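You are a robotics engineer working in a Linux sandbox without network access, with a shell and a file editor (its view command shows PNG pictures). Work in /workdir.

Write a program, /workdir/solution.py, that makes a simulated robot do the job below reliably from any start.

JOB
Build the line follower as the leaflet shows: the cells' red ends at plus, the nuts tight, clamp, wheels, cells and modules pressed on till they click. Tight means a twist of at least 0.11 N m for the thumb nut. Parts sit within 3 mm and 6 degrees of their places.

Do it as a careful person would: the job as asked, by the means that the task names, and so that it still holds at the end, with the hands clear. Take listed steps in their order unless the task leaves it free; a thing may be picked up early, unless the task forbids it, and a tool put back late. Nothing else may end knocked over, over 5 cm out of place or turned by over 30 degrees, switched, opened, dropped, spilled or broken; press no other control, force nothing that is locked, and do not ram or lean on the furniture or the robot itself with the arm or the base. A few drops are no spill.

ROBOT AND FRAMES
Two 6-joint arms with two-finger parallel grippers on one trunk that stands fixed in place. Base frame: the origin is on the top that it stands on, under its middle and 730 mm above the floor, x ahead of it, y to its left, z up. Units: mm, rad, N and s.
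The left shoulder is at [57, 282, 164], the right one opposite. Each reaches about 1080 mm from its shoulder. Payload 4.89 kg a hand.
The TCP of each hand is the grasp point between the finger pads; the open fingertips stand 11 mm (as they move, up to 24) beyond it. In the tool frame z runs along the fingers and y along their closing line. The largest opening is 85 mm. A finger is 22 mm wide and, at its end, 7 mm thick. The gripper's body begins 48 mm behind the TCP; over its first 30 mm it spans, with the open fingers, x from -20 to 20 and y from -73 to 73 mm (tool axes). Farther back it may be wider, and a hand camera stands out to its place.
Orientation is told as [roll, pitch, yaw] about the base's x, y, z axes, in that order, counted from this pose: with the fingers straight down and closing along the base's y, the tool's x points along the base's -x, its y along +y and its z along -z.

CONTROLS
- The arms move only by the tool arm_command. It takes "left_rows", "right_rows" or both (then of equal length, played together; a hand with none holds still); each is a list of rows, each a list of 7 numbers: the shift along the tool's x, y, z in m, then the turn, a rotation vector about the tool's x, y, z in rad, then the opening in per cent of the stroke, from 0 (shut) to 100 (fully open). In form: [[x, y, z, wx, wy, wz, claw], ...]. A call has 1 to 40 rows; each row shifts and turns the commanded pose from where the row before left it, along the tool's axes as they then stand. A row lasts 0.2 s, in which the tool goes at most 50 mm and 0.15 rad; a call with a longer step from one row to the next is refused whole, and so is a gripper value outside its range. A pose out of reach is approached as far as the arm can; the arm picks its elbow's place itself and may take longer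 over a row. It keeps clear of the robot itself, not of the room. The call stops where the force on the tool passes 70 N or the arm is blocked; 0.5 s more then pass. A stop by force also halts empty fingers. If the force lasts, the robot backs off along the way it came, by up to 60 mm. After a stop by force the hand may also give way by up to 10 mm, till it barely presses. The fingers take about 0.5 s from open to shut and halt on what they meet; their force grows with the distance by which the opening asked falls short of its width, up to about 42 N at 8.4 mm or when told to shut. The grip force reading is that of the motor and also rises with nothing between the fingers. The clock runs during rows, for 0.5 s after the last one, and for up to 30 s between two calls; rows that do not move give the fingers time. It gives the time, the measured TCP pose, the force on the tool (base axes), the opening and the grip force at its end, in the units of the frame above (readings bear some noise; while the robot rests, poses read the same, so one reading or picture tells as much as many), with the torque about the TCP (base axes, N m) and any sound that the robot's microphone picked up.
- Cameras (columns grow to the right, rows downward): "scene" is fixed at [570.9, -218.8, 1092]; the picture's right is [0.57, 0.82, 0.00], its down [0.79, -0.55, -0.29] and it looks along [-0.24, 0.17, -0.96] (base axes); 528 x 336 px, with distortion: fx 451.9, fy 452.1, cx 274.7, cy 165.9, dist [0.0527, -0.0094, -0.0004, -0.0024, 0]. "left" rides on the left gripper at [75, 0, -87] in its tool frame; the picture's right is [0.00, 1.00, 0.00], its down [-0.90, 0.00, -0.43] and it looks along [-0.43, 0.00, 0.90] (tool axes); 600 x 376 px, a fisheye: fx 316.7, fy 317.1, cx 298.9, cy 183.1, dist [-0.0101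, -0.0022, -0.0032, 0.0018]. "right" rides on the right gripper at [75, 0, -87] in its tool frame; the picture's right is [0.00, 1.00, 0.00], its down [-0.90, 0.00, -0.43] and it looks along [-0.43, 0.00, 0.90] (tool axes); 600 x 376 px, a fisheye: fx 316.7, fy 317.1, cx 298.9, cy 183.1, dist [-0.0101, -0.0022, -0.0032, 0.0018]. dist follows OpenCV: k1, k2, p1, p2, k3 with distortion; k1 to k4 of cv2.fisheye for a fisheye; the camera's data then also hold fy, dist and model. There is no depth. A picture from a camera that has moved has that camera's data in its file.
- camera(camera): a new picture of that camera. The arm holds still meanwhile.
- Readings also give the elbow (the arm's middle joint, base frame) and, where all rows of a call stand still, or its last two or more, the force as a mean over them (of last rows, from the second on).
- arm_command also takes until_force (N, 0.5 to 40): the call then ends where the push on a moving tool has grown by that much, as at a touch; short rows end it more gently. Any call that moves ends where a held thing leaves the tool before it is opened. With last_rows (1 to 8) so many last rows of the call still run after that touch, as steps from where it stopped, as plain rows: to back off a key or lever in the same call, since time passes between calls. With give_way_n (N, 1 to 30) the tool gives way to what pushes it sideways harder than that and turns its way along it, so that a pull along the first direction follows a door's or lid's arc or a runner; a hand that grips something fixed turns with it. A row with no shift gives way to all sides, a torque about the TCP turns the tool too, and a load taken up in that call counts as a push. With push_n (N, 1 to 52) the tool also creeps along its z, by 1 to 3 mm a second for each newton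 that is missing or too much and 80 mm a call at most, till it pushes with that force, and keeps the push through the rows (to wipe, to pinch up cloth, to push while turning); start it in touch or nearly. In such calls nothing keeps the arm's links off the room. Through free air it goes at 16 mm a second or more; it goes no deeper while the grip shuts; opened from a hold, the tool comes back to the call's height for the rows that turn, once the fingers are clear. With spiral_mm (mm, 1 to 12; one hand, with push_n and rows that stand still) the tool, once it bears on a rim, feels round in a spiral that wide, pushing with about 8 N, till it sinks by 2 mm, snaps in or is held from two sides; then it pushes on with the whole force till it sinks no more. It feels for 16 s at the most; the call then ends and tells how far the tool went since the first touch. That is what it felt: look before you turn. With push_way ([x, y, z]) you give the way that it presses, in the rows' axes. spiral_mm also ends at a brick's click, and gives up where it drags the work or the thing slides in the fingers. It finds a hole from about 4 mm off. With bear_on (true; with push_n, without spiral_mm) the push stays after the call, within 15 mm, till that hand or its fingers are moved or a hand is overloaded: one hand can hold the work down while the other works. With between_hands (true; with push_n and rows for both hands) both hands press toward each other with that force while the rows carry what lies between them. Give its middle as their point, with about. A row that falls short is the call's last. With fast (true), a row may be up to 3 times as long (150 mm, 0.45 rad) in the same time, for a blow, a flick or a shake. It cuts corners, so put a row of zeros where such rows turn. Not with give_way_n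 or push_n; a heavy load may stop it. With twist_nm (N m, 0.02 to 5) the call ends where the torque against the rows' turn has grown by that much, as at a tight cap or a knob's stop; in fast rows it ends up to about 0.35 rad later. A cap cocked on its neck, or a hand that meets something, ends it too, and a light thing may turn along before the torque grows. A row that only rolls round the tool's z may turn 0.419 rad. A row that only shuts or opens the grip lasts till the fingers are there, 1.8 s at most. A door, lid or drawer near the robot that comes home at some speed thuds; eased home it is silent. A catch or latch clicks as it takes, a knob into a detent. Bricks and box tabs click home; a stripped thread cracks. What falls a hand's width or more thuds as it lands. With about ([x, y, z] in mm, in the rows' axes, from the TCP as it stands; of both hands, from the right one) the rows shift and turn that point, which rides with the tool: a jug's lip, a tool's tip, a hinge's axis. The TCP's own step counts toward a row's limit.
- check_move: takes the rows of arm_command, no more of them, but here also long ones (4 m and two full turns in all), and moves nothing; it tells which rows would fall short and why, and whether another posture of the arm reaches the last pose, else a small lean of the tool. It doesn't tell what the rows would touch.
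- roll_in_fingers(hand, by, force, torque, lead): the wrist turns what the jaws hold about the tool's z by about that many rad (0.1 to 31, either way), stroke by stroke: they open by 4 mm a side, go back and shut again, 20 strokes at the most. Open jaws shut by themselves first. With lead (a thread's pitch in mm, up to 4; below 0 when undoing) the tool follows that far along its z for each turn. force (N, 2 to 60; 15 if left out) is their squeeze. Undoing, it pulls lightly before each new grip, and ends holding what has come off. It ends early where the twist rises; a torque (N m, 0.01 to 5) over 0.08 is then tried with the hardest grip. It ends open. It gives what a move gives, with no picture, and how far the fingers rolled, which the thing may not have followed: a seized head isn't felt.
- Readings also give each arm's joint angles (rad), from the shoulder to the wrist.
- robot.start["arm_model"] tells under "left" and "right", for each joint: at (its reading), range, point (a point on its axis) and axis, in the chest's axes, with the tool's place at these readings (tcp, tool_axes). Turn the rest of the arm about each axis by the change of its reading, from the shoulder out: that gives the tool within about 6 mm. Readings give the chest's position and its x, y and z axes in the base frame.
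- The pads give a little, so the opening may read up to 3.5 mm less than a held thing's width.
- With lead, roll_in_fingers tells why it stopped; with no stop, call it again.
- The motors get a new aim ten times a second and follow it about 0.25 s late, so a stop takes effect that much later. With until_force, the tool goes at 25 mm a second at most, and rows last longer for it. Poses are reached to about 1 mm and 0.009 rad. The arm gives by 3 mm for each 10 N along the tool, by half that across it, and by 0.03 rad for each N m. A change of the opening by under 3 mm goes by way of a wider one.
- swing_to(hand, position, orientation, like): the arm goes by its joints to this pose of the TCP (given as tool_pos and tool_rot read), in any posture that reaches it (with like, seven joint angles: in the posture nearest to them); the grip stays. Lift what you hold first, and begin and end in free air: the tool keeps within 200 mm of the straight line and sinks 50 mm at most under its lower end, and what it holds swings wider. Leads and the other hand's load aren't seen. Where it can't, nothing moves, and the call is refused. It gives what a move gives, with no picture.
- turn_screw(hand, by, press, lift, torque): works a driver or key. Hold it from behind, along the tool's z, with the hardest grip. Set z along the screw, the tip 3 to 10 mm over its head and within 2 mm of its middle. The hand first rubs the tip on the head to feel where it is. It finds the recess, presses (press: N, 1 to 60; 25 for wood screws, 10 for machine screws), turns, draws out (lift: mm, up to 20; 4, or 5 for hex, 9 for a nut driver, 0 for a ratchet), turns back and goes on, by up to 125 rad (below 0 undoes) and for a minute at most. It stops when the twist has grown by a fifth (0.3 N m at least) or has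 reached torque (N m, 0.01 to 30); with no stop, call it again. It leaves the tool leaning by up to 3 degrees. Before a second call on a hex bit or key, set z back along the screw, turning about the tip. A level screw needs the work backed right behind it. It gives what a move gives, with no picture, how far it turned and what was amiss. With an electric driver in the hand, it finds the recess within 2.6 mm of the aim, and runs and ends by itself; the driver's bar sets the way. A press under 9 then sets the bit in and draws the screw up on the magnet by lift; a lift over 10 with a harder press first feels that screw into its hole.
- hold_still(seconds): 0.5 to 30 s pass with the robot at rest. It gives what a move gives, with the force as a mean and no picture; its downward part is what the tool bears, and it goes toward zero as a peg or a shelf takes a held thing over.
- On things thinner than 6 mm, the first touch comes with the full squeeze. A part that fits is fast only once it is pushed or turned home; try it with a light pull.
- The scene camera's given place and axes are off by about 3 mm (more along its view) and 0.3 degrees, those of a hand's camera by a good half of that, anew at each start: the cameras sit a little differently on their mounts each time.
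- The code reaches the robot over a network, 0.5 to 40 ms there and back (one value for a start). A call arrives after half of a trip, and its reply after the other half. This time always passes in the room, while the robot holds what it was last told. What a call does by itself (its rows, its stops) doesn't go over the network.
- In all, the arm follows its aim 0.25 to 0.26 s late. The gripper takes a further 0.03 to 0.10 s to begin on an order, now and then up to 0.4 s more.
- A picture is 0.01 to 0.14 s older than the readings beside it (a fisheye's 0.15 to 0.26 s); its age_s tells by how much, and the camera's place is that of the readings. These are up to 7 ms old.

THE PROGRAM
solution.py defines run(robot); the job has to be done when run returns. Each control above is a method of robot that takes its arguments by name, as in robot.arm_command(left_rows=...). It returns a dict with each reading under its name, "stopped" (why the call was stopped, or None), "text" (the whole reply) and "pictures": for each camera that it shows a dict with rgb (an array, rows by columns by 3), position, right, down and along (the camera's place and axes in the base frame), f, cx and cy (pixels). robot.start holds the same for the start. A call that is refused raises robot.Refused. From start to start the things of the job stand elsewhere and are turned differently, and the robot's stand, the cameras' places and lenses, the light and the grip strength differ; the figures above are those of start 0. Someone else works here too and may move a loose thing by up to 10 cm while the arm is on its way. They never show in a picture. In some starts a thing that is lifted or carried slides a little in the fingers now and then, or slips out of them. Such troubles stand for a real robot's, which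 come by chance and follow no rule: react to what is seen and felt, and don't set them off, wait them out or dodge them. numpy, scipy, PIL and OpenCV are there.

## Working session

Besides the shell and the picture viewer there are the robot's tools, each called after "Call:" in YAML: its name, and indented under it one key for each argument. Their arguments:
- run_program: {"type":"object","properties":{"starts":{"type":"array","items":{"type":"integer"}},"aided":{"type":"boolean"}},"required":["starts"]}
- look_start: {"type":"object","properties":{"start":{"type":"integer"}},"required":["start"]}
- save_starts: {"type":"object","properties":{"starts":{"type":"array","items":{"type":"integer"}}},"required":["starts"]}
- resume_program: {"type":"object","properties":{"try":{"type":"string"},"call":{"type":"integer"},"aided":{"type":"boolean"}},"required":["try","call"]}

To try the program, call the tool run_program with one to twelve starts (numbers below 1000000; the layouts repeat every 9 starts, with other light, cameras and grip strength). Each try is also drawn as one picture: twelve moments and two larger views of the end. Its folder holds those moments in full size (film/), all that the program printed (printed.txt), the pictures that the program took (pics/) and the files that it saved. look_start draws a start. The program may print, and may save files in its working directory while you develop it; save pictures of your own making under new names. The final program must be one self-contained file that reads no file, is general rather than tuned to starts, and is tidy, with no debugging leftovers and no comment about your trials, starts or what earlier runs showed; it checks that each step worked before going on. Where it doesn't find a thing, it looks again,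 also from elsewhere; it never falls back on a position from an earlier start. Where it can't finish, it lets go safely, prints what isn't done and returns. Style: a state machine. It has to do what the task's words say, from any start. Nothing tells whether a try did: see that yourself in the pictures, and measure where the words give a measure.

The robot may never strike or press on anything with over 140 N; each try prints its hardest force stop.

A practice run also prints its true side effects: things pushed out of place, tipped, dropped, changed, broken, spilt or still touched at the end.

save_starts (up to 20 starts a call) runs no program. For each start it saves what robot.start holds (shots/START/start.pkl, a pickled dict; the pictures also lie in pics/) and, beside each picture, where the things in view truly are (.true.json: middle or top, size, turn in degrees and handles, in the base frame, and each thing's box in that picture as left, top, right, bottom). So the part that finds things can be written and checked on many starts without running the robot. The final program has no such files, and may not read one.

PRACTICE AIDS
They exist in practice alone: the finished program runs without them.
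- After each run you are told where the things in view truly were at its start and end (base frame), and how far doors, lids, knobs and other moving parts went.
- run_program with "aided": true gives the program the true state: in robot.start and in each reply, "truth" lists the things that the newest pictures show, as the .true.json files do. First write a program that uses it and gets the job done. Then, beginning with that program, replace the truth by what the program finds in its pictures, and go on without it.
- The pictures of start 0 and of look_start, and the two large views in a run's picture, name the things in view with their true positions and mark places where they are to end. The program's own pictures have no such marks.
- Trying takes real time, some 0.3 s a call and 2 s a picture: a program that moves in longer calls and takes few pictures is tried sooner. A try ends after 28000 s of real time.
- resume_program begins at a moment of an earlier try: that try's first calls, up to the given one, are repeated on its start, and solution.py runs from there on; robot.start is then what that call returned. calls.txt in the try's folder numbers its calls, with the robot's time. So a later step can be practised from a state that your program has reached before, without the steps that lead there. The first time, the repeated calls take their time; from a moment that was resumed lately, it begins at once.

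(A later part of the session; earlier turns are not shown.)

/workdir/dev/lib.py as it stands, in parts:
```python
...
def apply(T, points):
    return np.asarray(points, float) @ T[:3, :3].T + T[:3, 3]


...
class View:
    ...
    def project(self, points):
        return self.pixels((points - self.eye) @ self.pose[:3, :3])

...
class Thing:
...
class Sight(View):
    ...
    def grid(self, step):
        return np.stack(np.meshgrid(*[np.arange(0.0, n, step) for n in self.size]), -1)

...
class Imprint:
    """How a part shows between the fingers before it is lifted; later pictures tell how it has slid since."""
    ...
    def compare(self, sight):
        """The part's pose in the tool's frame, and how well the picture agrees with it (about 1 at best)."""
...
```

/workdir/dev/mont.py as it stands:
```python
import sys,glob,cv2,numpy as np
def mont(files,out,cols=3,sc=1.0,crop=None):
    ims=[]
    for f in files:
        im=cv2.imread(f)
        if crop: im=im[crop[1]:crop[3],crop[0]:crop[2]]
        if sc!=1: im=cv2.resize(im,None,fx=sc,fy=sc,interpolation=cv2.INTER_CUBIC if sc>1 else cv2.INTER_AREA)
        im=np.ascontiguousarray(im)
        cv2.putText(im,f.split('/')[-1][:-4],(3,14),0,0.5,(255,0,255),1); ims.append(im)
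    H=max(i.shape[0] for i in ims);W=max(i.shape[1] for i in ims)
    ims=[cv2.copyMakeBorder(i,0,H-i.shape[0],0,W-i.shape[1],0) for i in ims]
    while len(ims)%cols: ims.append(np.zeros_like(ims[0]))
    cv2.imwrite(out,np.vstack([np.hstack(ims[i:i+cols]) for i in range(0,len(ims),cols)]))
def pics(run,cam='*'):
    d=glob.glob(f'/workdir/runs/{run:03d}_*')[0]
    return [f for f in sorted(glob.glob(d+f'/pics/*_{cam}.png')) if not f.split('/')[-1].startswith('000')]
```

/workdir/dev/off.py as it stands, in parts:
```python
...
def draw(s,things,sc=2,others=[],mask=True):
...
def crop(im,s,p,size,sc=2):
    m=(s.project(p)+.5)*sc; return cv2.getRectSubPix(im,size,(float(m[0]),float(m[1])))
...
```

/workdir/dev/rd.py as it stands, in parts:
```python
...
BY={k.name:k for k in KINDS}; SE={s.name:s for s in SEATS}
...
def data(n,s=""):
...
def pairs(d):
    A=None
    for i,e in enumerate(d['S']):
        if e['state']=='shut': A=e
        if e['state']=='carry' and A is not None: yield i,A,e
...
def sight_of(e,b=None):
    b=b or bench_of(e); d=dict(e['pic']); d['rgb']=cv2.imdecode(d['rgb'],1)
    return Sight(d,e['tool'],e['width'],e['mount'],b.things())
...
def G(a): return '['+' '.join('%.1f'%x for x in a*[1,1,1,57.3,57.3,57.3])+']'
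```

```bash
cd /workdir; cat src/e_vision.py; cat dev/rd.py dev/off.py
```

```text
# ------------------------------------------------------------------------------------------------
# Seeing: the shapes are compared with the pictures by their paints and their edges.
# ------------------------------------------------------------------------------------------------

def bluish(rgb):
    r, g, b = np.moveaxis(rgb + 4, -1, 0)
    return (b > 1.35 * r) & (g > 1.2 * r) & (b > g) & (b < 1.7 * g) & (g > 50)


def colour_bins(rgb):
    return tuple(np.moveaxis((np.sqrt(np.clip(rgb, 0, 255) / 256) * 40).astype(int), -1, 0))


def paint_odds(light):
    """For each colour, the log likelihood of each paint in this light."""
    random, n = np.random.default_rng(0), 5000
    table = np.zeros((40, 40, 40, len(PAINTS) + 1), np.float32)
    for i, (colour, dark, glare) in enumerate(PAINTS):
        seen = colour * random.uniform(dark, 1.25, (n, 1)) * random.normal(1, 0.05, (n, 3))
        seen += glare * np.array([0.87, 1, 1.06]) * random.uniform(0, 1, (n, 1)) ** 3
        np.add.at(table[..., i], colour_bins(seen * light + random.normal(0, 3, (n, 3))), 40 ** 3 / n)
    table = gaussian_filter(table, (0.8, 0.8, 0.8, 0))
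    table[..., UNKNOWN] = 6
    return np.log(np.minimum(table, 100) + 0.7)


def trace(eye, rays, things):
    """Depth, paint and thing that each ray meets."""
    depth, paint, owner = np.full(len(rays), np.inf), np.full(len(rays), UNKNOWN), np.full(len(rays), -1)
    for k, thing in enumerate(things):
        shape, start, local = thing.kind.shape, apply(inverse(thing.pose), eye), rays @ thing.pose[:3, :3]
        to_middle = shape.middle - start
        near = np.flatnonzero(to_middle @ to_middle - (local @ to_middle) ** 2 < shape.reach ** 2)
        if len(near):
            hit, hit_paint = shape.cast(start, local[near])
            first = hit < depth[near]
            depth[near[first]], paint[near[first]], owner[near[first]] = hit[first], hit_paint[first], k
    return depth, paint, owner


# Points on a shape's edges, where each was found and how surely, and how plain it should have been.
Edges = collections.namedtuple("Edges", "sample points pixels normals weights plain")


class Sight(View):
    """A hand camera's picture, with the part of it that the fingers leave clear and the odds of each paint.

    Its pose follows from the tool's and from the camera's mounting on the hand."""

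    def __init__(self, data, tool, width, mounting, things):
        super().__init__(data)
        self.tool = tool
        self.remount(mounting)
        hidden = np.zeros(self.rgb.shape[:2], np.uint8)
        for points, _ in hand_pieces(round(width))[:10]:
            cv2.fillConvexPoly(hidden, cv2.convexHull(self.project(apply(tool, points)).astype(np.int32)), 1)
        hidden[-22:] = 1
        self.clear = cv2.dilate(hidden, np.ones((5, 5), np.uint8)) == 0
        grid = self.grid(8)
        colours = self.at(self.rgb, grid)
        blue = bluish(colours) & self.at(self.clear, grid)
        on_tray = blue & (trace(self.eye, self.rays(grid).reshape(-1, 3), things)[1].reshape(blue.shape) == TRAY_BLUE)
        chosen = next((colours[m] for m in (on_tray, blue) if m.sum() > 30), np.array([PAINTS[TRAY_BLUE][0]]))
        chosen = chosen[chosen.sum(1) >= np.percentile(chosen.sum(1), 30)]
        self.light = np.median(chosen, 0) / PAINTS[TRAY_BLUE][0]
        self.odds = paint_odds(self.light)[colour_bins(self.rgb)]

    def remount(self, mounting):
        self.pose = self.tool @ mounting

    def grid(self, step):
        return np.stack(np.meshgrid(*[np.arange(0.0, n, step) for n in self.size]), -1)

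    def at(self, image, pixels, *more):
        x, y = np.moveaxis(np.clip(np.rint(pixels), 0, self.size - 1).astype(int), -1, 0)
        return image[(y, x, *more)]

    def sees(self, pixels, border=4):
        return self.shows(pixels, border) & self.at(self.clear, pixels)

    def face(self, thing, count=400):
        """Points spread evenly over the thing's image, their paints, and the pixels that each stands for."""
        outline = self.project(apply(thing.pose, thing.kind.shape.skin[::7]))
        low, high = outline.min(0) - 2, outline.max(0) + 2
        step = max(np.sqrt(np.prod(high - low) / count), 0.8)
        grid = np.stack(np.meshgrid(*[np.arange(a, b, step) for a, b in zip(low, high)]), -1).reshape(-1, 2)
        rays = self.rays(grid)
        depth, paint, owner = trace(self.eye, rays, [thing])
        return self.eye + rays[owner == 0] * depth[owner == 0, None], paint[owner == 0], step ** 2

    def edges(self, thing, others, search):
        """Finds the thing's edges within search pixels of where they should be."""
        shape, world = thing.kind.shape, [thing, *others]
        solid, place, tangent = shape.outline(apply(inverse(thing.pose), self.eye))
        points = apply(thing.pose, shape.points(solid, place))
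        pixels, rays = self.project(points), points - self.eye
        keep = np.flatnonzero(self.sees(pixels, 6))
        keep = keep[trace(self.eye, unit(rays[keep]), world)[0] > np.linalg.norm(rays[keep], axis=1) - 0.4]
        along = unit(self.project(points[keep] + 0.1 * tangent[keep] @ thing.pose[:3, :3].T) - pixels[keep])
        normal = along[:, ::-1] * [1, -1]
        beside = pixels[keep, None] + normal[:, None] * np.array([-2.2, -0.6, 0.6, 2.2])[:, None]
        paint = trace(self.eye, self.rays(beside).reshape(-1, 3), world)[1].reshape(-1, 4)
        clean = (paint[:, 0] == paint[:, 1]) & (paint[:, 1] != paint[:, 2]) & (paint[:, 2] == paint[:, 3])
        clean &= self.sees(beside).all(1)
        keep, along, normal, paint = keep[clean], along[clean], normal[clean], paint[clean]
        if not len(keep):
            return Edges(np.zeros((0, 4)), points[keep], along, normal, np.zeros(0), np.zeros(0))
        offsets = np.arange(-search - 3, search + 3.01, 0.25)
        line = pixels[keep, None] + normal[:, None] * offsets[:, None]
        profile = sum(self.sample(line + along[:, None] * k) for k in (-1, 0, 1)) / 3
        slope = np.linalg.norm(profile[:, 14:-8] - profile[:, 8:-14], axis=2)
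        side = np.clip(self.at(self.odds, line, paint[:, :1]) - self.at(self.odds, line, paint[:, 3:]), -2, 2)
        n = len(offsets) - 24
        fits = sum(side[:, 12 - k:][:, :n] - side[:, 12 + k:][:, :n] for k in (5, 8, 11)) / 12
        offsets, rows = offsets[12:-12], np.arange(len(keep))
        peak = (slope[:, 1:-1] >= slope[:, 2:]) & (slope[:, 1:-1] > slope[:, :-2]) & self.sees(line[:, 12:-12])
        merit = peak * np.sqrt(slope[:, 1:-1]) * np.maximum(fits, 0) * np.exp(-0.5 * (offsets / search) ** 2)
        best = merit.argmax(1)
        a, b, c = (slope[rows, best + k] for k in range(3))
        offset = offsets[best] + 0.25 * np.clip(0.5 * (a - c) / (a - 2 * b + c - 1e-9), -1, 1)
        weight = (merit[rows, best] > 0) * np.clip((b - 8) / 30, 0, 1) * np.clip(2 * fits[rows, best], 0, 1)
        return Edges(np.c_[solid, place][keep], points[keep], pixels[keep] + normal * offset[:, None], normal, weight,
                     np.where((paint >= MIRROR).any(1), 0.3, 1))

    def misfit(self, points, pixels, normals):
        """How far the points lie off their edges, and how that changes as each point moves."""
        off = ((self.project(points + 0.01 * np.vstack([np.zeros(3), np.eye(3)])[:, None]) - pixels) * normals).sum(2)
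        return off[0], (off[1:] - off[0]).T / 0.01


def refine(group, sights, others, doubt, axes=np.eye(3), searches=(4, 2.5, 1.5), mounting=None):
    """Moves the group as one body until its edges lie on those in the pictures.

    doubt tells how far off it may be, in mm and degrees about the given axes. With a mounting, the camera's
    place on the hand is fitted too, and returned."""
    start, told, size = group[0].pose, mounting, 6 if mounting is None else 12
    frame = np.kron(np.eye(2), axes)
    prior = np.diag(np.r_[np.zeros(6), np.repeat([1 / 4, 1 / 0.008], 3) ** 2][:size])
    prior[:6, :6] = frame @ np.diag((np.array(doubt, float) * np.repeat([1, np.pi / 180], 3)) ** -2) @ frame.T
    if group[0].kind.round_axis is not None:
        axle = start[:3, :3] @ group[0].kind.round_axis
        prior[3:6, 3:6] += 1e7 * np.outer(axle, axle)
    for search in searches:
        found, origin = [], group[0].pose
        for sight in sights:
            edges = [sight.edges(thing, [t for t in group + others if t is not thing], search) for thing in group]
            found.append([np.concatenate([e[k] for e in edges]) for k in range(1, 5)])
        for scale in (search / 2, search / 3, search / 4, search / 4):
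            error = np.r_[gap(start, group[0].pose), [] if mounting is None else gap(np.eye(4), inverse(told) @ mounting)]
            A, b = prior.copy(), -prior @ error
            for sight, (points, pixels, normals, weights) in zip(sights, found):
                points = apply(group[0].pose @ inverse(origin), points)
                off, pull = sight.misfit(points, pixels, normals)
                J = np.c_[pull, np.cross(points - group[0].place, pull),
                          -pull @ sight.pose[:3, :3], -np.cross(points - sight.eye, pull) @ sight.pose[:3, :3]][:, :size]
                weighted = J.T * weights / (1 + (off / scale) ** 2)
                A, b = A + weighted @ J, b - weighted @ off
            step = np.linalg.solve(A, b)
            change = nudged(group[0].pose, step[:6]) @ inverse(group[0].pose)
            for thing in group:
                thing.pose = change @ thing.pose
            if mounting is not None:
                mounting = mounting @ nudged(np.eye(4), step[6:])
                for sight in sights:
                    sight.remount(mounting)
    return mounting


@dataclass
class Rating:
    """How well a thing fits a picture: the shares of it in view, in the right paint and with its edges found."""
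    seen: float
    paint: float
    edges: float
    gain: float

    @property
    def good(self):
        return self.gain > 0 and self.paint > 0.6 and self.edges > 0.5


def rate(thing, sight, others):
    points, paint, area = sight.face(thing, 900)
    pixels, rays = sight.project(points), points - sight.eye
    depth, behind, _ = trace(sight.eye, unit(rays), others)
    seen = sight.sees(pixels) & (depth > np.linalg.norm(rays, axis=1) - 0.5)
    if seen.sum() < 10:
        return Rating(0, 0, 0, 0)
    odds, rows = sight.at(sight.odds, pixels[seen]), np.arange(seen.sum())
    own = odds[rows, paint[seen]]
    edges = sight.edges(thing, others, 2)
    close = (np.abs(sight.misfit(edges.points, edges.pixels, edges.normals)[0]) < 1.2) & (edges.weights > 0.05)
    return Rating(seen.mean(), np.mean(own > np.minimum(odds.max(1) - 2, 1.5)), close @ edges.plain / (edges.plain.sum() + 3),
                  np.clip(own - odds[rows, behind[seen]], -3, 3).sum() * area)


def edge_field(sight, blur):
    """The edges of a picture as vectors with doubled angles, so that the sign of the contrast drops out."""
    image = cv2.GaussianBlur(np.sqrt(sight.rgb), (0, 0), 0.7)
    square = ((np.gradient(image, axis=1) + 1j * np.gradient(image, axis=0)) ** 2).sum(2)
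    field = sight.clear * square / (np.abs(square) ** 0.75 + 0.15)
    return cv2.GaussianBlur(np.dstack([field.real, field.imag]).astype(np.float32), (0, 0), blur)


class Imprint:
    """How a part shows between the fingers before it is lifted; later pictures tell how it has slid since."""

    def __init__(self, sight, part, pivot):
        self.pose, self.pivot = part.pose, apply(part.pose, pivot)
        pixels = sight.grid(1)
        rays = sight.rays(pixels)
        depth = trace(sight.eye, rays.reshape(-1, 3), [Thing(part.kind, sight.tool @ part.pose)])[0].reshape(sight.clear.shape)
        depth = np.where(np.isfinite(depth), depth, cv2.erode(np.minimum(depth, 1e4), np.ones((7, 7))))
        strength = np.linalg.norm(edge_field(sight, 0.5), axis=2) * (depth < 1e4)
        chosen = np.flatnonzero(strength > 0.3 * np.percentile(strength[strength > 0], 95))
        chosen = np.unravel_index(np.random.default_rng(0).permutation(chosen)[:700], strength.shape)
        self.points = apply(inverse(sight.tool), sight.eye + rays[chosen] * depth[chosen][:, None]) - self.pivot
        self.vectors = edge_field(sight, 0.5)[chosen]

    def compare(self, sight):
        """The part's pose in the tool's frame, and how well the picture agrees with it (about 1 at best)."""
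        down = unit(-sight.tool[2, :3] * [1, 0, 1])
        camera = inverse(sight.pose) @ sight.tool

        def motion(drop, side, tilt):
            return pose(self.pivot + drop * down + side * np.cross(Y, down)) @ turn(Y, tilt)

        def agreement(field, slides, count):
            local = np.array([apply(camera @ motion(*slide), self.points[:count]) for slide in slides])
            seen = cv2.remap(field, sight.pixels(local).astype(np.float32), None, cv2.INTER_LINEAR)
            fit = (seen * self.vectors[:count]).sum((1, 2)) / (self.vectors[:count] ** 2).sum()
            return fit * (1 - 0.03 * np.sqrt((slides / [15, 1.5, 5]) ** 2 + 0.01).sum(1) ** 0.8)

        slides = np.array(list(itertools.product(np.arange(-3, 20, 1.5), np.arange(-6, 7, 1.5), np.arange(-32, 33, 4))))
        starts = slides[np.argsort(-agreement(edge_field(sight, 1.6), slides, 200))[:8]]
        field, steps, results = edge_field(sight, 0.5), np.array(list(itertools.product((0, -1, 1), repeat=3))), []
        for slide in [np.zeros(3), *starts]:
            for size in (0.7, 0.7, 0.7, 0.35, 0.35, 0.35, 0.15, 0.15):
                trials = slide + steps * size * [1, 1, 2]
                fits = agreement(field, trials, None)
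                slide = trials[fits.argmax()]
            results.append((fits.max(), slide))
        fit, slide = max(results, key=lambda result: result[0])
        return motion(*slide) @ pose(-self.pivot) @ self.pose, fit
from off import *
BY={k.name:k for k in KINDS}; SE={s.name:s for s in SEATS}
def rundir(n,s=""): return glob.glob(f"/workdir/runs/{n:03d}_start{s}*")[0]
def data(n,s=""):
    d=pickle.load(open(rundir(n,s)+"/data.pkl","rb"))
    if 18<=n<=20:
        A=np.concatenate([np.c_[e['tool'][:3,:3],np.eye(3)] for e in d['S']]); B=np.concatenate([np.array(e['pic']['position'])-e['tool'][:3,3] for e in d['S']]); w=np.r_[0,0,1e-2,0,0,0]
        x=np.linalg.lstsq(np.vstack([A,np.diag(w)]),np.r_[B,w*[0,0,-87,0,0,0]],rcond=None)[0]; C=pose(x[:3],CT[:3,:3]); f=lambda T:moved(T,-x[3:])
        for e in d['S']:
            e['mount']=C@e['mount']; e['tray']=f(e['tray']); e['chassis']=f(e['chassis']); e['fitted']=[(k,f(T)) for k,T in e['fitted']]; e['loose']=[(k,f(T)) for k,T in e['loose']]
            if e['held']: e['held']=(e['held'][0],moved(e['held'][1],-(e['tool'][:3,:3].T@x[3:])*[0,0,1]))
    return d
def pairs(d):
    A=None
    for i,e in enumerate(d['S']):
        if e['state']=='shut': A=e
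        if e['state']=='carry' and A is not None: yield i,A,e
def bench_of(e):
    b=Bench(e['tray']); b.chassis.pose=e['chassis']
    b.fitted={SE[n]:Thing(SE[n].kind,T) for n,T in e['fitted']}
    b.loose=[Thing(BY[n],T) for n,T in e['loose']]
    return b
def sight_of(e,b=None):
    b=b or bench_of(e); d=dict(e['pic']); d['rgb']=cv2.imdecode(d['rgb'],1)
    return Sight(d,e['tool'],e['width'],e['mount'],b.things())
def R(r): return 's%.2f p%.2f e%.2f g%.0f'%(r.seen,r.paint,r.edges,r.gain)
def G(a): return '['+' '.join('%.1f'%x for x in a*[1,1,1,57.3,57.3,57.3])+']'
from lib import *
import json,glob,pickle,time
from mont import pics
np.set_printoptions(precision=2,suppress=True,linewidth=170)
M=turn(Z,45); Mi=inverse(M)
KINDS=[MOTOR,CLAMP,WHEEL,SENSOR,CELL,PILLAR,DECK,NUT,SONAR,DRIVER,CONTROLLER]
def camtool(s=0):
    st=pickle.load(open(f'/workdir/shots/{s}/start.pkl','rb'))
    T=pose(st['right_tool_pos'],Rotation.from_euler('xyz',st['right_tool_rot']).as_matrix()@DOWN)
    return inverse(T)@View(st['pictures']['right']).pose
CT=camtool()
def sight(f,things,mount=np.eye(4),width=85):
    d=json.load(open(f[:-4]+'.json')); d['rgb']=cv2.imread(f)[:,:,::-1].copy()
    return Sight(d,View(d).pose@inverse(CT),width,CT@mount,things)
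def show(T):
    m=Mi@T; return '%7.2f %7.2f %6.2f | %6.1f %6.1f %6.1f'%(*m[:3,3],*Rotation.from_matrix(m[:3,:3]).as_euler('xyz',degrees=True))
def draw(s,things,sc=2,others=[],mask=True):
    im=((s.rgb[:,:,::-1]/255.)**.7*255).astype(np.uint8)
    im=cv2.resize(im,None,fx=sc,fy=sc,interpolation=cv2.INTER_CUBIC)
    if mask:
        cs,_=cv2.findContours(cv2.resize((~s.clear).astype(np.uint8),None,fx=sc,fy=sc),cv2.RETR_LIST,cv2.CHAIN_APPROX_NONE); cv2.drawContours(im,cs,-1,(0,255,255),1)
    for t in things:
        sh=t.kind.shape; so,pl,tg=sh.outline(apply(inverse(t.pose),s.eye)); P=apply(t.pose,sh.points(so,pl))
        ok=trace(s.eye,unit(P-s.eye),list(things)+others)[0]>np.linalg.norm(P-s.eye,axis=1)-0.3
        for q in (s.project(P[ok])+.5)*sc-.5: cv2.circle(im,(int(round(q[0]*16)),int(round(q[1]*16))),10,(255,0,255),-1,cv2.LINE_AA,4)
    return im
def grid(ims,cols,out='/workdir/v/a.png'):
    ims=list(ims)
    while len(ims)%cols: ims.append(ims[0]*0)
    cv2.imwrite(out,np.vstack([np.hstack(ims[i:i+cols]) for i in range(0,len(ims),cols)]))
def crop(im,s,p,size,sc=2):
    m=(s.project(p)+.5)*sc; return cv2.getRectSubPix(im,size,(float(m[0]),float(m[1])))
def load(run,start,things=None):
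    d=pickle.load(open(glob.glob(f'/workdir/runs/{run:03d}_start{start}')[0]+'/data.pkl','rb'))
    b=Bench(d['chassis']); return b,[Sight(p,T,w,inverse(T)@View(p).pose@d['mount'],b.things()) for p,T,w in d['S']]
```

```bash
cd /workdir/dev; cat > t30.py <<'EOF'
from rd import *
import sys
run,st,kind=int(sys.argv[1]),sys.argv[2],sys.argv[3]
d=data(run,st); ims=[]; last=None
for i,A,e in pairs(d):
    if A['held'][0]!=kind: continue
    if last is A: continue
    last=A
    for x in (A,e):
        s=sight_of(x); t=Thing(BY[kind],x['tool']@A['held'][1])
        im=draw(s,[t],sc=2,mask=True); ims.append(crop(im,s,t.place,(260,330)))
grid(ims[:12],6)
EOF
OMP_NUM_THREADS=1 python t30.py 21 6 pillar
```

```text
(no output)
```

View /workdir/v/a.png

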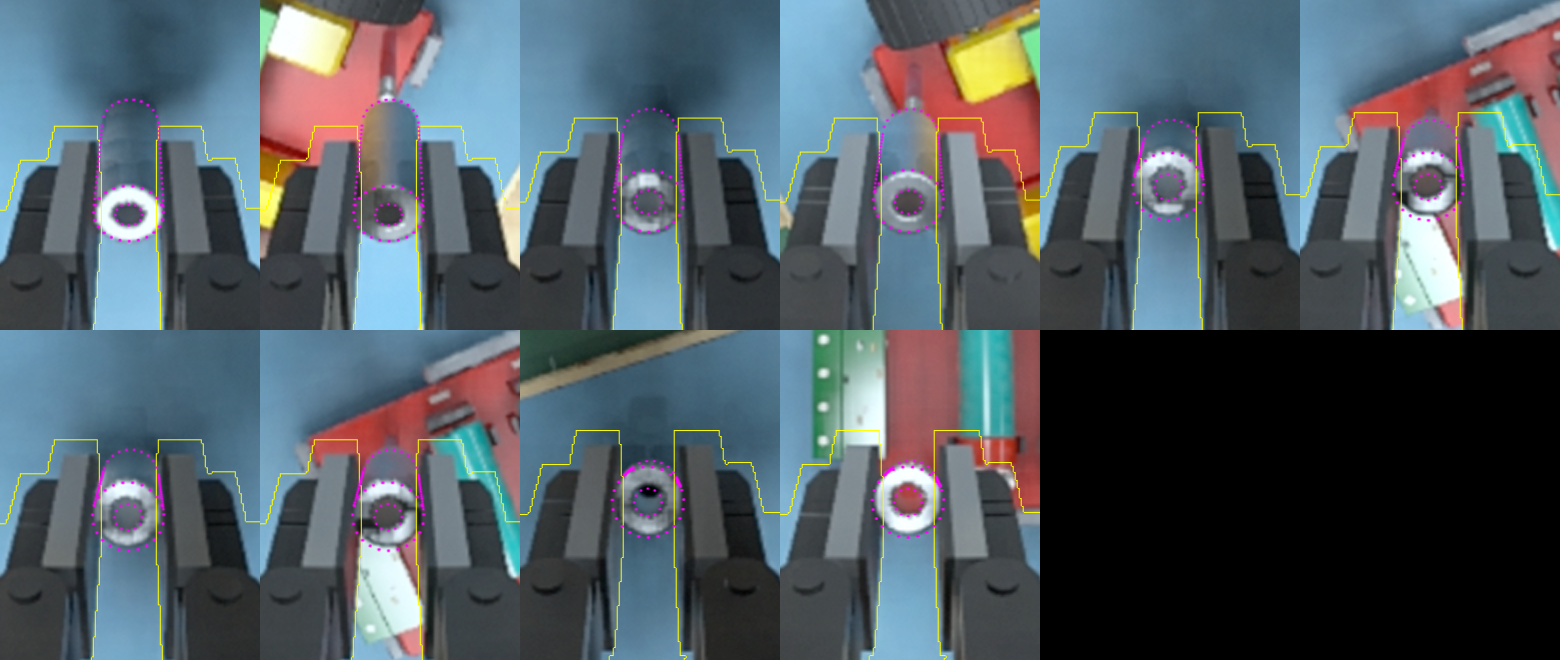

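```bash
cd /workdir; awk '/^choose thumb nut 2/,/^choose thumb nut 3/' runs/021_start6/log.txt | cut -c1-150 | head -70; echo ------; awk '/^choose clamp/,/^choose first wheel/' runs/021_start7/log.txt | cut -c1-170; echo -----;  awk '/^choose top deck/,/^choose thumb nut 1/' runs/021_start8/log.txt | cut -c1-150; echo ----; awk '/^choose controller/,/^finish/' runs/021_start9/log.txt | cut -c1-150
```

```text
choose thumb nut 2 t=813 real=1246 call=473 pic=82
  plan seat thumb nut(515.0 -385.5 16.0 | -0 -0 -5) w 22.4 lean 0 0
  hover thumb nut(514.4 -384.7 16.0 | -0 -0 -5) s1.00 p0.99 e0.88 g3730
  shut 22.3 [0.1 0.4 -0.3 -0.2 0.1 0.0]
  in hand [0.6 0.0 -3.4 0.0 8.3 0.0] 0.18
  chassis [0.4 0.1 -0.0 0.0 -0.0 -0.1] s0.14 p0.80 e0.42 g10801
    touch 8.1 [-0.2 -0.5 8.1 0.0 -0.2 0.2] [-0.4 0.1 0.7] 0
    press 5 8.0 [-0.2 -0.5 8.0 -0.1 -0.2 0.2] [-1.8 0.6 4.6] 0
  in hand [-3.7 0.0 5.7 0.0 -45.5 0.0] 0.19
   true slide [-0.1 0.0 0.2] tilt 0 6
  chassis [-0.2 -0.1 0.0 0.0 -0.0 -0.2] s0.16 p0.69 e0.56 g10239
    touch 3.9 [0.2 0.8 3.9 -0.3 0.1 0.2] [-0.2 -0.1 1.4] 0
    press 5 3.6 [0.4 0.8 3.6 -0.2 0.2 0.2] [-0.1 0.1 5.2] 0
    stroke 19.1 [-0.4 -0.8 0.7] [-1.0 -2.0 2.0] None
    stroke 19.5 [0.0 -0.4 0.6] [1.0 2.0 2.0] None
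    stroke 18.9 [0.1 -0.6 0.2] [-1.0 -3.0 3.0] None
    stroke 19.3 [-0.3 -0.1 0.0] [2.0 0.0 2.0] None
    stroke 19.0 [-0.3 -0.5 0.3] [3.0 -2.0 1.0] None
    stroke 19.2 [0.2 0.0 -0.4] [-2.0 1.0 -2.0] None
    rolled 3 the jaws are shut, and hold nothing
    rolled 6 the jaws are shut, and hold nothing
    rolled 9 the jaws are shut, and hold nothing
    rolled 12 the jaws are shut, and hold nothing
    rolled 15 the jaws are shut, and hold nothing
    rolled 18 the jaws are shut, and hold nothing
    rolled 21 the jaws are shut, and hold nothing
    rolled 24 the jaws are shut, and hold nothing
    rolled 27 the jaws are shut, and hold nothing
    rolled 30 the jaws are shut, and hold nothing
    rolled 33 the jaws are shut, and hold nothing
    rolled 36 the jaws are shut, and hold nothing
    rolled 39 the jaws are shut, and hold nothing
    rolled 42 the jaws are shut, and hold nothing
    rolled 45 the jaws are shut, and hold nothing
    rolled 48 the jaws are shut, and hold nothing
    rolled 51 the jaws are shut, and hold nothing
!! tighten: the nut did not come tight
recover thumb nut 2 t=963 real=1391 call=555 pic=86
  found thumb nut(314.9 -314.1 16.0 | -0 -0 -45)
choose thumb nut 2 t=967 real=1397 call=559 pic=87
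  plan seat thumb nut(566.8 -385.1 16.0 | -0 -0 -5) w 22.4 lean 0 0
  hover thumb nut(566.2 -384.6 16.0 | -0 -0 -5) s1.00 p1.00 e0.85 g3727
  shut 22.5 [0.3 -0.2 0.8 -0.1 -0.1 -0.0]
  in hand [0.0 0.0 0.0 0.0 0.0 0.0] 1.20
  chassis [0.4 0.2 0.0 0.0 -0.0 0.1] s0.14 p0.77 e0.52 g10386
    touch 4.1 [-0.6 -0.6 4.1 0.2 -0.2 -0.3] [-1.2 -2.8 -0.1] 0
    press 5 4.1 [-0.6 -0.6 4.1 0.2 -0.2 -0.3] [-0.4 -3.3 5.4] 0
    stroke 21.8 [-0.4 -1.0 1.1] [-3.0 -1.0 -1.0] None
    stroke 22.3 [3.6 -2.7 1.1] [-2.0 2.0 -1.0] None
    stroke 22.4 [-1.1 0.4 1.1] [-1.0 0.0 -1.0] None
    stroke 22.1 [3.2 -2.5 -0.2] [-5.0 -7.0 -4.0] None
    stroke 22.1 [-0.3 0.2 -0.1] [-2.0 0.0 -1.0] None
    stroke 22.2 [0.3 0.4 -0.1] [0.0 0.0 1.0] None
    rolled 5.8 the twist at the wrist rose to the torque asked for
  chassis [-0.5 -1.0 -0.0 -0.0 -0.0 -0.5] s0.15 p0.71 e0.53 g6737
  inspect [-0.0 -0.1 0.0 0.1 -0.0 0.0] s1.00 p0.98 e0.82 g2902 s1.00 p0.98 e0.81 g2891
choose thumb nut 3 t=1112 real=1608 call=626 pic=91
------
choose clamp t=133 real=188 call=84 pic=23
  plan seat clamp(530.5 -132.5 13.6 | 0 -0 -180) w 18 lean 0 0
  hover clamp(530.1 -132.1 13.6 | -0 -0 -180) s1.00 p0.98 e0.95 g12182
!! grasp: the fingers met something at the clamp
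recover clamp t=142 real=198 call=88 pic=24
choose clamp t=147 real=205 call=93 pic=25
  plan seat clamp(530.2 -132.4 13.6 | -0 -0 180) w 18 lean 0 0
  hover clamp(530.2 -132.2 13.6 | -0 -0 180) s1.00 p0.98 e0.96 g11515
!! grasp: the fingers met something at the clamp
recover clamp t=155 real=217 call=98 pic=26
  forgot clamp(530.2 -132.2 13.6 | -0 -0 180) s1.00 p0.22 e0.02 g-5599
  found clamp(485.1 -146.3 13.6 | -0 -0 -0)
choose clamp t=160 real=226 call=103 pic=27
  plan seat clamp(485.1 -146.3 13.6 | 0 0 180) w 18 lean 0 0
  hover clamp(484.7 -146.4 13.6 | 0 -0 180) s1.00 p0.98 e0.96 g11799
  shut 18.0 [-0.6 -0.4 -0.4 0.0 0.3 0.1]
  in hand [0.0 0.0 0.0 0.0 0.0 0.0] 1.00
  chassis [-0.4 -0.2 -0.0 0.0 -0.0 -0.0] s0.68 p0.90 e0.87 g73763
    touch -0.0 [-0.8 0.6 -0.0 -0.1 0.0 0.1] [0.6 -0.4 1.1] 1
    press 10 -0.0 [-0.8 0.6 -0.0 -0.1 0.0 0.1] [-2.3 0.4 12.4] 1
  chassis [-0.5 0.5 -0.0 0.0 -0.0 0.4] s0.77 p0.86 e0.86 g60187
  inspect [0.3 -0.3 -0.0 -0.0 0.1 -0.5] s1.00 p0.94 e0.88 g10786 s1.00 p0.94 e0.93 g10958
choose first wheel t=190 real=269 call=124 pic=31
-----
choose top deck t=738 real=1163 call=443 pic=82
  plan seat top deck(-90.3 -205.0 16.3 | 0 -0 0) w 36 lean 20 20
  hover top deck(-90.0 -205.1 16.3 | 0 -0 0) s0.96 p0.98 e0.91 g72698
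  shut 36.0 [-0.5 -0.0 0.1 0.2 -0.4 0.0]
  in hand [0.0 0.0 0.0 0.0 0.0 0.0] 0.93
  chassis [-0.2 1.4 0.0 0.0 0.0 1.2] s0.12 p0.77 e0.51 g9000
    touch 7.6 [-0.1 -0.7 7.6 0.4 -0.0 -0.2] [0.6 0.3 -0.6] 0
    press 5 6.6 [-0.1 -0.8 6.6 0.4 0.1 -0.3] [1.2 -1.5 4.2] 0
  in hand [-0.5 0.0 0.9 0.0 0.1 0.0] 0.65
  chassis [-0.2 -0.1 0.0 0.0 0.0 0.0] s0.12 p0.71 e0.44 g8363
    touch 5.8 [0.3 -0.5 5.8 0.1 -0.0 0.1] [0.8 0.4 0.6] 0
    press 5 5.5 [0.2 -0.4 5.5 0.3 -0.0 0.1] [-0.6 -1.2 3.1] 0
  in hand [-0.3 0.0 0.7 0.0 -0.2 0.0] 0.63
  chassis [0.4 0.2 0.0 0.0 0.0 0.1] s0.12 p0.69 e0.51 g8136
    touch 5.3 [0.1 -0.1 5.3 -0.2 -0.2 -0.1] [-0.1 -0.4 0.1] 0
    press 5 4.8 [-0.0 -0.1 4.8 0.2 -0.2 -0.2] [1.8 -0.6 4.3] 0
  in hand [0.0 0.0 -0.1 0.0 0.2 0.0] 0.64
  chassis [-0.2 0.1 0.0 0.0 0.0 0.2] s0.12 p0.66 e0.55 g7595
    touch 5.2 [0.5 -0.5 5.2 0.4 0.0 0.1] [-0.5 -0.4 2.1] 0
    press 5 4.8 [0.6 -0.7 4.8 0.6 -0.0 0.1] [-0.6 -0.1 2.9] 0
!! insert: the top deck does not go into its place
recover top deck t=805 real=1261 call=486 pic=88
put_back top deck t=805 real=1261 call=486 pic=88
  in hand [0.0 0.0 -0.0 0.0 -0.2 0.0] 0.66
  chassis [0.0 -0.0 0.0 0.0 -0.0 0.0] s0.00 p0.00 e0.00 g0
    touch -0.2 [-0.2 -0.4 -0.2 -0.3 -0.2 -0.2] [0.9 0.1 0.1] 0
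    press 5 -1.3 [-0.0 -0.1 -1.3 -0.6 -0.2 -0.3] [-0.8 2.1 2.9] 0
choose top deck t=824 real=1287 call=500 pic=90
  plan seat top deck(-90.7 -205.5 16.3 | 0 -0 -0) w 36 lean 20 20
  hover top deck(-90.7 -205.4 16.3 | 0 -0 -0) s0.95 p0.98 e0.91 g73340
  shut 36.2 [0.1 -0.4 -0.1 0.1 -0.1 0.1]
  in hand [0.0 0.0 0.0 0.0 0.0 0.0] 0.91
  chassis [0.1 0.4 0.0 0.0 0.0 0.1] s0.12 p0.78 e0.56 g9613
    touch 9.0 [0.9 -0.3 9.0 -0.2 -0.1 -0.0] [0.9 -0.6 -0.5] 0
    press 5 0.9 [0.7 -0.1 0.9 -0.1 -0.1 -0.2] [1.3 -1.1 0.0] 0
  chassis [0.3 -0.8 0.0 -0.0 -0.0 -0.4] s0.13 p0.75 e0.72 g6433
  inspect [0.2 0.5 -0.3 -0.0 -0.2 -0.1] s0.97 p0.99 e0.87 g66323 s0.96 p0.99 e0.91 g66776
choose thumb nut 1 t=854 real=1334 call=520 pic=94
----
choose controller t=1113 real=1715 call=595 pic=94
  plan seat controller(530.3 -312.2 20.0 | -0 -0 90) w 40.2 lean 0 0
  hover controller(529.5 -311.9 20.0 | -0 -0 90) s1.00 p0.82 e0.78 g7988
  shut 39.9 [-0.8 -0.9 -0.3 -0.1 0.4 -0.1]
  in hand [-0.2 0.0 7.6 0.0 0.5 0.0] 0.73
  chassis [-0.2 0.0 0.0 -0.0 -0.0 -0.0] s0.03 p0.61 e0.60 g1491
    touch -1.0 [-0.2 -0.6 -1.0 -0.2 0.1 -0.1] [-2.6 -3.6 0.5] 1
    press 10 -1.1 [-0.1 -0.5 -1.1 -0.2 0.1 -0.1] [-3.5 -3.0 8.1] 1
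  chassis [-0.1 -0.4 0.0 -0.0 -0.0 -0.0] s0.09 p0.70 e0.75 g4343
  inspect [-0.1 -0.1 -0.1 0.3 0.0 -0.0] s1.00 p0.87 e0.79 g13276 s1.00 p0.88 e0.81 g13401
choose None t=1147 real=1757 call=616 pic=98
  plan seat controller(219.0 -245.2 79.5 | 0 0 0) w 40.2 lean 0 0
finish None t=1147 real=1757 call=616 pic=98
```

```bash
cd /workdir/dev; OMP_NUM_THREADS=1 python t30.py 21 6 "thumb nut"; sed -n 84,104p ../runs/021_start7/calls.txt | cut -c1-260
```

```text
84 115.5 s arm_command
85 118.5 s arm_command
86 118.5 s camera
87 121.0 s arm_command
88 122.2 s arm_command
89 123.3 s arm_command
90 124.4 s arm_command
91 125.5 s arm_command
92 127.0 s arm_command
93 128.1 s arm_command
94 129.0 s arm_command
95 130.5 s arm_command
96 131.5 s arm_command
97 133.2 s arm_command
98 133.2 s camera
99 138.1 s arm_command
100 138.1 s camera
101 140.0 s arm_command
102 141.9 s arm_command
103 142.8 s arm_command
104 144.2 s arm_command
```

View /workdir/v/a.png

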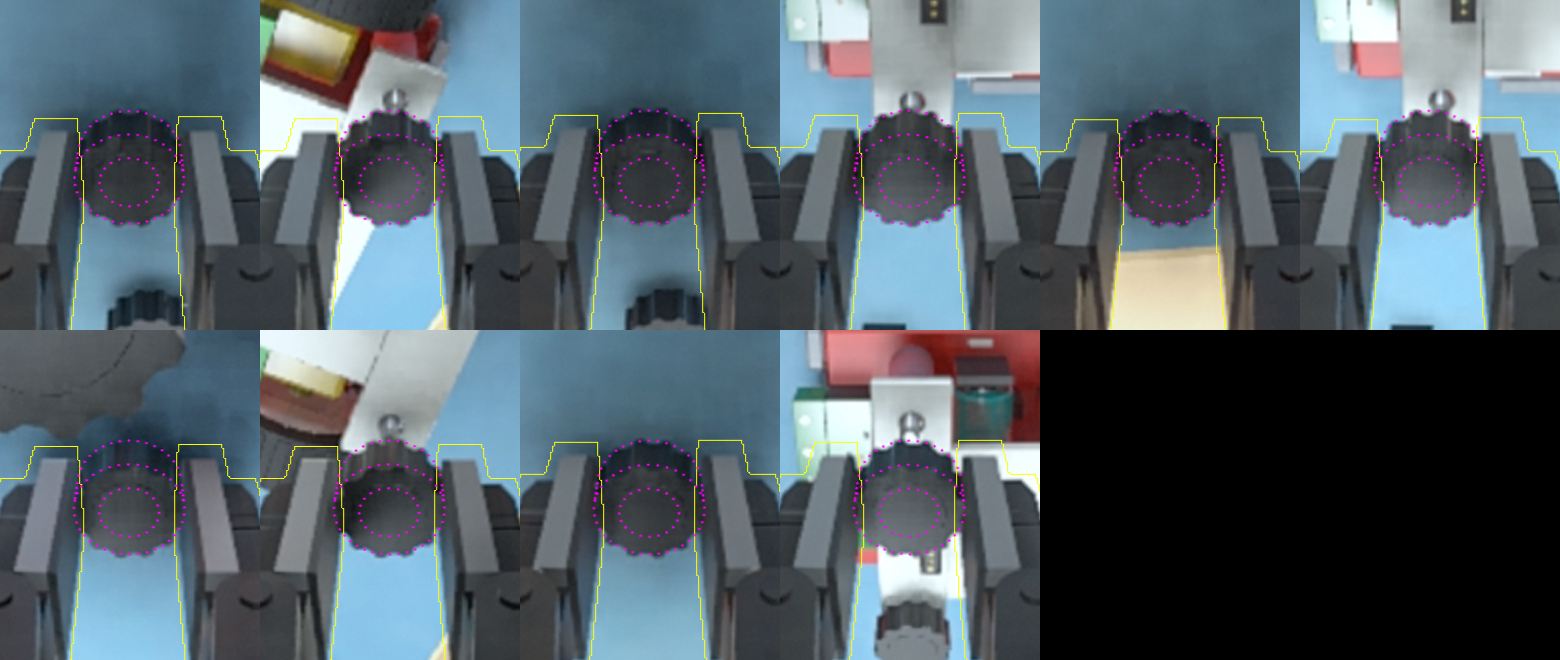

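```bash
cd /workdir/dev; cat > t31.py <<'EOF'
from rd import *
d=data(21,'6')
for i,A,e in pairs(d):
    if A['held'][0]!='thumb nut': continue
    k=BY['thumb nut']; sa,se=sight_of(A),sight_of(e)
    im=Imprint(sa,Thing(k,A['held'][1]),k.grips[0].point)
    P,f=im.compare(se)
    print(i,len(im.points),G(gap(A['held'][1],P)),'%.2f'%f,A['width'],e['width'],np.abs(im.vectors).mean())
    if i==84 or f<0.3:
        a=draw(sa,[],sc=3,mask=False); b=draw(se,[],sc=3,mask=False)
        for x,s in((a,sa),(b,se)):
            for q in (s.project(apply(s.tool,im.points+im.pivot))+.5)*3-.5: cv2.circle(x,(int(q[0]),int(q[1])),1,(255,0,255),-1)
        c=(A['tool']@A['held'][1])[:3,3]; c2=(e['tool']@A['held'][1])[:3,3]
        grid([crop(a,sa,c,(400,400),3),crop(b,se,c2,(400,400),3)],2)
EOF
OMP_NUM_THREADS=1 python t31.py
```

```text
80 700 [0.0 0.0 0.0 0.0 0.0 0.0] 1.24 22.4 22.4 0.4732884
84 700 [0.6 0.0 -3.4 0.0 8.3 0.0] 0.18 22.3 22.3 0.4512315
85 700 [-3.2 0.0 2.3 0.0 -37.2 0.0] 0.19 22.3 22.3 0.4512315
89 700 [0.0 0.0 0.0 0.0 0.0 0.0] 1.20 22.5 22.5 0.49556404
93 700 [0.0 0.0 0.0 0.0 0.0 0.0] 1.05 22.4 22.4 0.37034425
97 700 [0.0 0.0 0.0 0.0 0.0 0.0] 1.10 22.4 22.4 0.4979718
```

View /workdir/v/a.png

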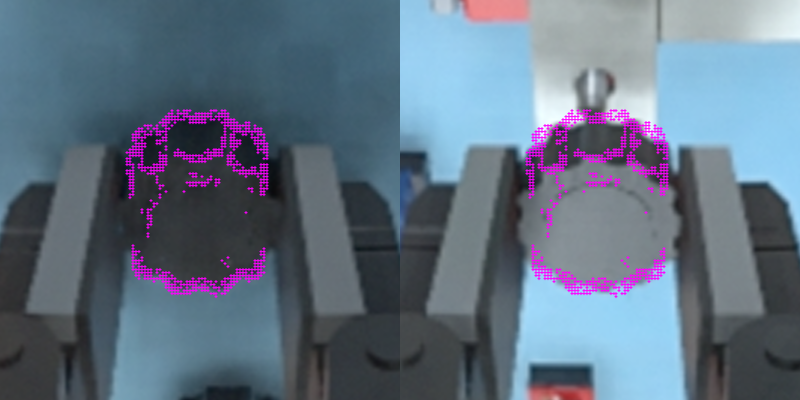

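```bash
cd /workdir; ls runs/021_start7; grep -n "" runs/021_start7/printed.txt | head; cat src/f_search.py; cat src/a_geometry.py | sed -n 1,75p
```

```text
calls.txt
data.pkl
film
film.png
log.txt
pics
printed.txt
solution.py
1:grasp: the fingers met something at the clamp
2:grasp: the fingers met something at the clamp
3:The line follower is built.


# ------------------------------------------------------------------------------------------------
# Finding parts that lie about
# ------------------------------------------------------------------------------------------------


def lowest(kind, T):
    return apply(T, kind.shape.skin)[:, 2].min()


def grounded(kind, T, ground):
    return moved(T, Z * (ground - lowest(kind, T)))


def likenesses(kind, spins=16):
    """The turns of a part that leave it looking the same."""
    turns = [np.eye(4)] + [turn(axis, 180) for axis in kind.flips]
    if kind.round_axis is None:
        return turns
    return [T @ turn(kind.round_axis, 360 * k / spins) for T in turns for k in range(spins)]


@functools.lru_cache(maxsize=None)
def rests(kind):
    """The ways a part can lie on a level surface at height 0, upright first."""
    found = []
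    for T in (np.eye(4), turn(Y, 180), turn(X, 90), turn(X, -90), turn(Y, 90), turn(Y, -90)):
        if not any(np.allclose((T @ S)[2], known[2] * [1, 1, 1, 0]) for S in likenesses(kind, 4) for known in found):
            found.append(grounded(kind, T, 0))
    return found


def headings(kind, rest, step):
    """The turns about the vertical that tell apart."""
    if kind.round_axis is not None and abs(rest[2, :3] @ kind.round_axis) > 0.9:
        return [0]
    twin = any(np.allclose(turn(Z, 180) @ rest, rest @ S) for S in likenesses(kind, 4))
    return np.arange(0, 180 if twin else 360, step)


def refine_at_rest(thing, sight, others, ground, searches):
    """Fits a part that lies on the ground. Upright parts stand flat; others, and wheels in their chocks, may lean."""
    flat = (abs(thing.pose[2, 2]) > 0.97 or thing.kind is CELL) and thing.kind is not WHEEL
    sway = 0.02 if flat else 1.5
    for search in searches:
        thing.pose = grounded(thing.kind, thing.pose, ground)
        refine([thing], [sight], others, (8, 8, 0.02, sway, sway, 20), searches=(search,))


class Search:
    """Looks in one picture for parts on the tray that the known things do not explain."""

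    def __init__(self, sight, known, ground):
        self.sight, self.known, self.ground = sight, list(known), ground
        grid, kernel = sight.grid(2), np.ones((3, 3), np.uint8)
        _, paint, owner = (a.reshape(grid.shape[:2]) for a in trace(sight.eye, sight.rays(grid).reshape(-1, 3), known))
        possible = np.stack([cv2.dilate((paint == k).astype(np.uint8), kernel) for k in range(UNKNOWN + 1)], -1)
        odds, clear = sight.odds[::2, ::2], sight.clear[::2, ::2]
        expected = np.where(possible, odds, -9).max(2).astype(np.float32)
        on_tray = cv2.erode(((owner == 0) & (paint == TRAY_BLUE)).astype(np.uint8), kernel, iterations=2) > 0
        foreign = cv2.morphologyEx((clear & on_tray & (expected < 1.5)).astype(np.uint8), cv2.MORPH_CLOSE, kernel)
        self.foreign = cv2.morphologyEx(foreign, cv2.MORPH_OPEN, kernel)
        self.inside = cv2.erode(clear.astype(np.uint8), kernel, borderValue=0) > 0
        self.gain = np.clip(sight.odds - cv2.resize(expected, sight.clear.shape[::-1])[..., None], -3, 3)
        self.gain *= (sight.clear & sight.shows(sight.grid(1), 0))[..., None]

    def spots(self):
        """The pixels of each patch of foreign colour that shows whole, the largest first."""
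        count, labels = cv2.connectedComponents(self.foreign)
        spots = [np.argwhere(labels == k)[:, ::-1] * 2.0 for k in range(1, count) if self.inside[labels == k].all()]
        return sorted((spot for spot in spots if 4 * len(spot) > 50 * self.scale(spot) ** 2), key=len, reverse=True)

    def scale(self, spot):
        """The pixels that a millimetre takes up at this spot."""
        return self.sight.focal[0] / np.linalg.norm(self.sight.on_level(spot.mean(0), self.ground + 10) - self.sight.eye)

    def plausible(self, kind, spot):
        """Whether the spot's size and colours suit this kind; of a shiny part only an end may stand out."""
        odds, shape = self.sight.at(self.sight.odds, spot), kind.shape
        matching = odds[:, np.setdiff1d(shape.paint, UNKNOWN)].max(1) > np.minimum(odds.max(1) - 1.5, 1.5)
        narrow, long = np.sort(np.array(cv2.minAreaRect(spot.astype(np.float32))[1]) + 2) / self.scale(spot)
        thin, wide, length = np.sort(shape.high - shape.low)
        return (matching.mean() > 0.55 and 0.55 * (thin if MIRROR in shape.paint else length) < long < 2.6 * shape.reach + 4
                and 0.55 * thin < narrow < 1.3 * np.hypot(thin, wide) + 8)

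    def slide(self, kind, T, span):
        """The best place within span pixels for a part that is turned like T: its gain and its pose."""
        sight, steps = self.sight, np.unique(np.rint(np.linspace(-span, span, 15)).astype(int))
        points, paint, area = sight.face(Thing(kind, T), 220)
        x, y = (np.clip(a[:, None] + steps, 0, n - 1) for a, n in zip(np.rint(sight.project(points)).astype(int).T, sight.size))
        gain = self.gain[y[:, None], x[:, :, None], paint[:, None, None]].sum(0) * area
        by = steps[list(np.unravel_index(gain.argmax(), gain.shape))]
        return gain.max(), pose(sight.on_level(sight.project(T[:3, 3]) + by, T[2, 3]), T[:3, :3])

    def match(self, kind, rest, spot):
        """The best poses near the spot for a part that lies this way, with their gains."""
        centre = self.sight.on_level(spot.mean(0), self.ground + rest[2, 3])
        reach = kind.shape.reach * self.scale(spot)
        span = 0.3 * reach + max(reach - np.linalg.norm(np.ptp(spot, axis=0)) / 2, 0)
        coarse = [self.slide(kind, pose(centre) @ turn(Z, heading) @ pose(R=rest[:3, :3]), span)
                  for heading in headings(kind, rest, 15)]
        coarse.sort(key=lambda pair: -pair[0])
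        other_way = [pair for pair in coarse if np.abs(pair[1] - coarse[0][1])[:3, :3].max() > 0.7]
        return [max((self.slide(kind, nudged(T, np.r_[0, 0, 0, Z * a]), span / 6) for a in (-0.09, 0, 0.09)),
                    key=lambda pair: pair[0]) for _, T in coarse[:1] + other_way[:1]]

    def identify(self, spot, kinds, fallen):
        """The part that explains the spot best, or None."""
        guesses = []
        for kind in (kind for kind in kinds if self.plausible(kind, spot)):
            for side, rest in enumerate(rests(kind)[:6 if fallen else kind.sides]):
                likely = 1 if side < kind.sides else 0.85
                guesses += [(gain * likely, likely, Thing(kind, T)) for gain, T in self.match(kind, rest, spot)]
        guesses.sort(key=lambda guess: -guess[0])
        best, most = None, 0
        for gain, likely, thing in guesses[:6]:
            if gain > max(0, 0.7 * guesses[0][0]):
                refine_at_rest(thing, self.sight, self.known, self.ground, (5, 3, 1.5))
                rating = rate(thing, self.sight, self.known)
                merit = likely * rating.gain * (0.5 + rating.edges)
                if rating.good and rating.seen > 0.8 and merit > most and self.covered(spot, thing) > 0.5:
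                    best, most = thing, merit
        return best

    def covered(self, spot, thing):
        return np.mean(trace(self.sight.eye, self.sight.rays(spot), [thing])[2] == 0)

    def parts(self, kinds, fallen):
        found = []
        for spot in self.spots():
            if sum(self.covered(spot, thing) for thing in found) < 0.4:
                thing = self.identify(spot, kinds, fallen)
                if thing:
                    found.append(thing), self.known.append(thing)
        return found


def red_plates(view):
    """Where a red plate of the chassis' size shows on blue, as poses that may be half a turn off."""
    r, g, b = np.moveaxis(view.rgb, -1, 0)
    red = cv2.morphologyEx(((r > 1.7 * g) & (r > 1.7 * b) & (r > 50)).astype(np.uint8), cv2.MORPH_OPEN, np.ones((2, 2)))
    count, labels = cv2.connectedComponents(cv2.morphologyEx(red, cv2.MORPH_CLOSE, np.ones((11, 11))))
    found = []
    for k in np.flatnonzero(np.bincount(labels.ravel(), minlength=count)[1:] > 300) + 1:
        patch = (labels == k).astype(np.uint8)
        points = view.on_level(np.argwhere(patch)[:, ::-1].astype(float), PLATE_HEIGHT)[:, :2]
        centre, (wide, long), heading = cv2.minAreaRect(points.astype(np.float32))
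        round_it = bluish(view.rgb)[cv2.dilate(patch, np.ones((21, 21))) > patch].mean()
        if 65 < min(wide, long) < 150 < max(wide, long) < 250 and round_it > 0.25:
            found.append((round_it, shift(*centre, PLATE_HEIGHT) @ turn(Z, heading + 90 * (wide > long))))
    return [T for _, T in sorted(found, key=lambda pair: -pair[0])]
"""Builds the line follower kit with the right arm and its hand camera."""

import collections
import functools
import itertools
import re
from dataclasses import dataclass

import cv2
import numpy as np
from scipy.ndimage import gaussian_filter
from scipy.spatial.transform import Rotation

# ------------------------------------------------------------------------------------------------
# Poses are 4 x 4 matrices in mm.
# ------------------------------------------------------------------------------------------------

X, Y, Z = np.eye(3)


def unit(v):
    return v / (np.linalg.norm(v, axis=-1, keepdims=True) + 1e-12)


def spin(vector):
    return cv2.Rodrigues(np.asarray(vector, float))[0]


def spin_vector(R):
    return Rotation.from_matrix(R).as_rotvec()


def pose(p=(0, 0, 0), R=np.eye(3)):
    T = np.eye(4)
    T[:3, :3], T[:3, 3] = R, p
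    return T


def turn(axis, degrees):
    return pose(R=spin(axis * np.radians(degrees)))


def shift(x=0.0, y=0.0, z=0.0):
    return pose((x, y, z))


def inverse(T):
    return np.linalg.inv(T)


def apply(T, points):
    return np.asarray(points, float) @ T[:3, :3].T + T[:3, 3]


def moved(T, by):
    return pose(T[:3, 3] + by, T[:3, :3])


def nudged(T, step):
    """T shifted by step[:3] and turned about its own origin by step[3:], both in the base's axes."""
    return pose(T[:3, 3] + step[:3], spin(step[3:]) @ T[:3, :3])


def gap(A, B):
    """The step that takes A to B."""
    return np.r_[B[:3, 3] - A[:3, 3], spin_vector(B[:3, :3] @ A[:3, :3].T)]


def angle_between(a, b):
    return np.degrees(np.arccos(np.clip(unit(a) @ unit(b), -1, 1)))


# ------------------------------------------------------------------------------------------------
# Shapes are unions of painted boxes and cylinders.
# ------------------------------------------------------------------------------------------------
```

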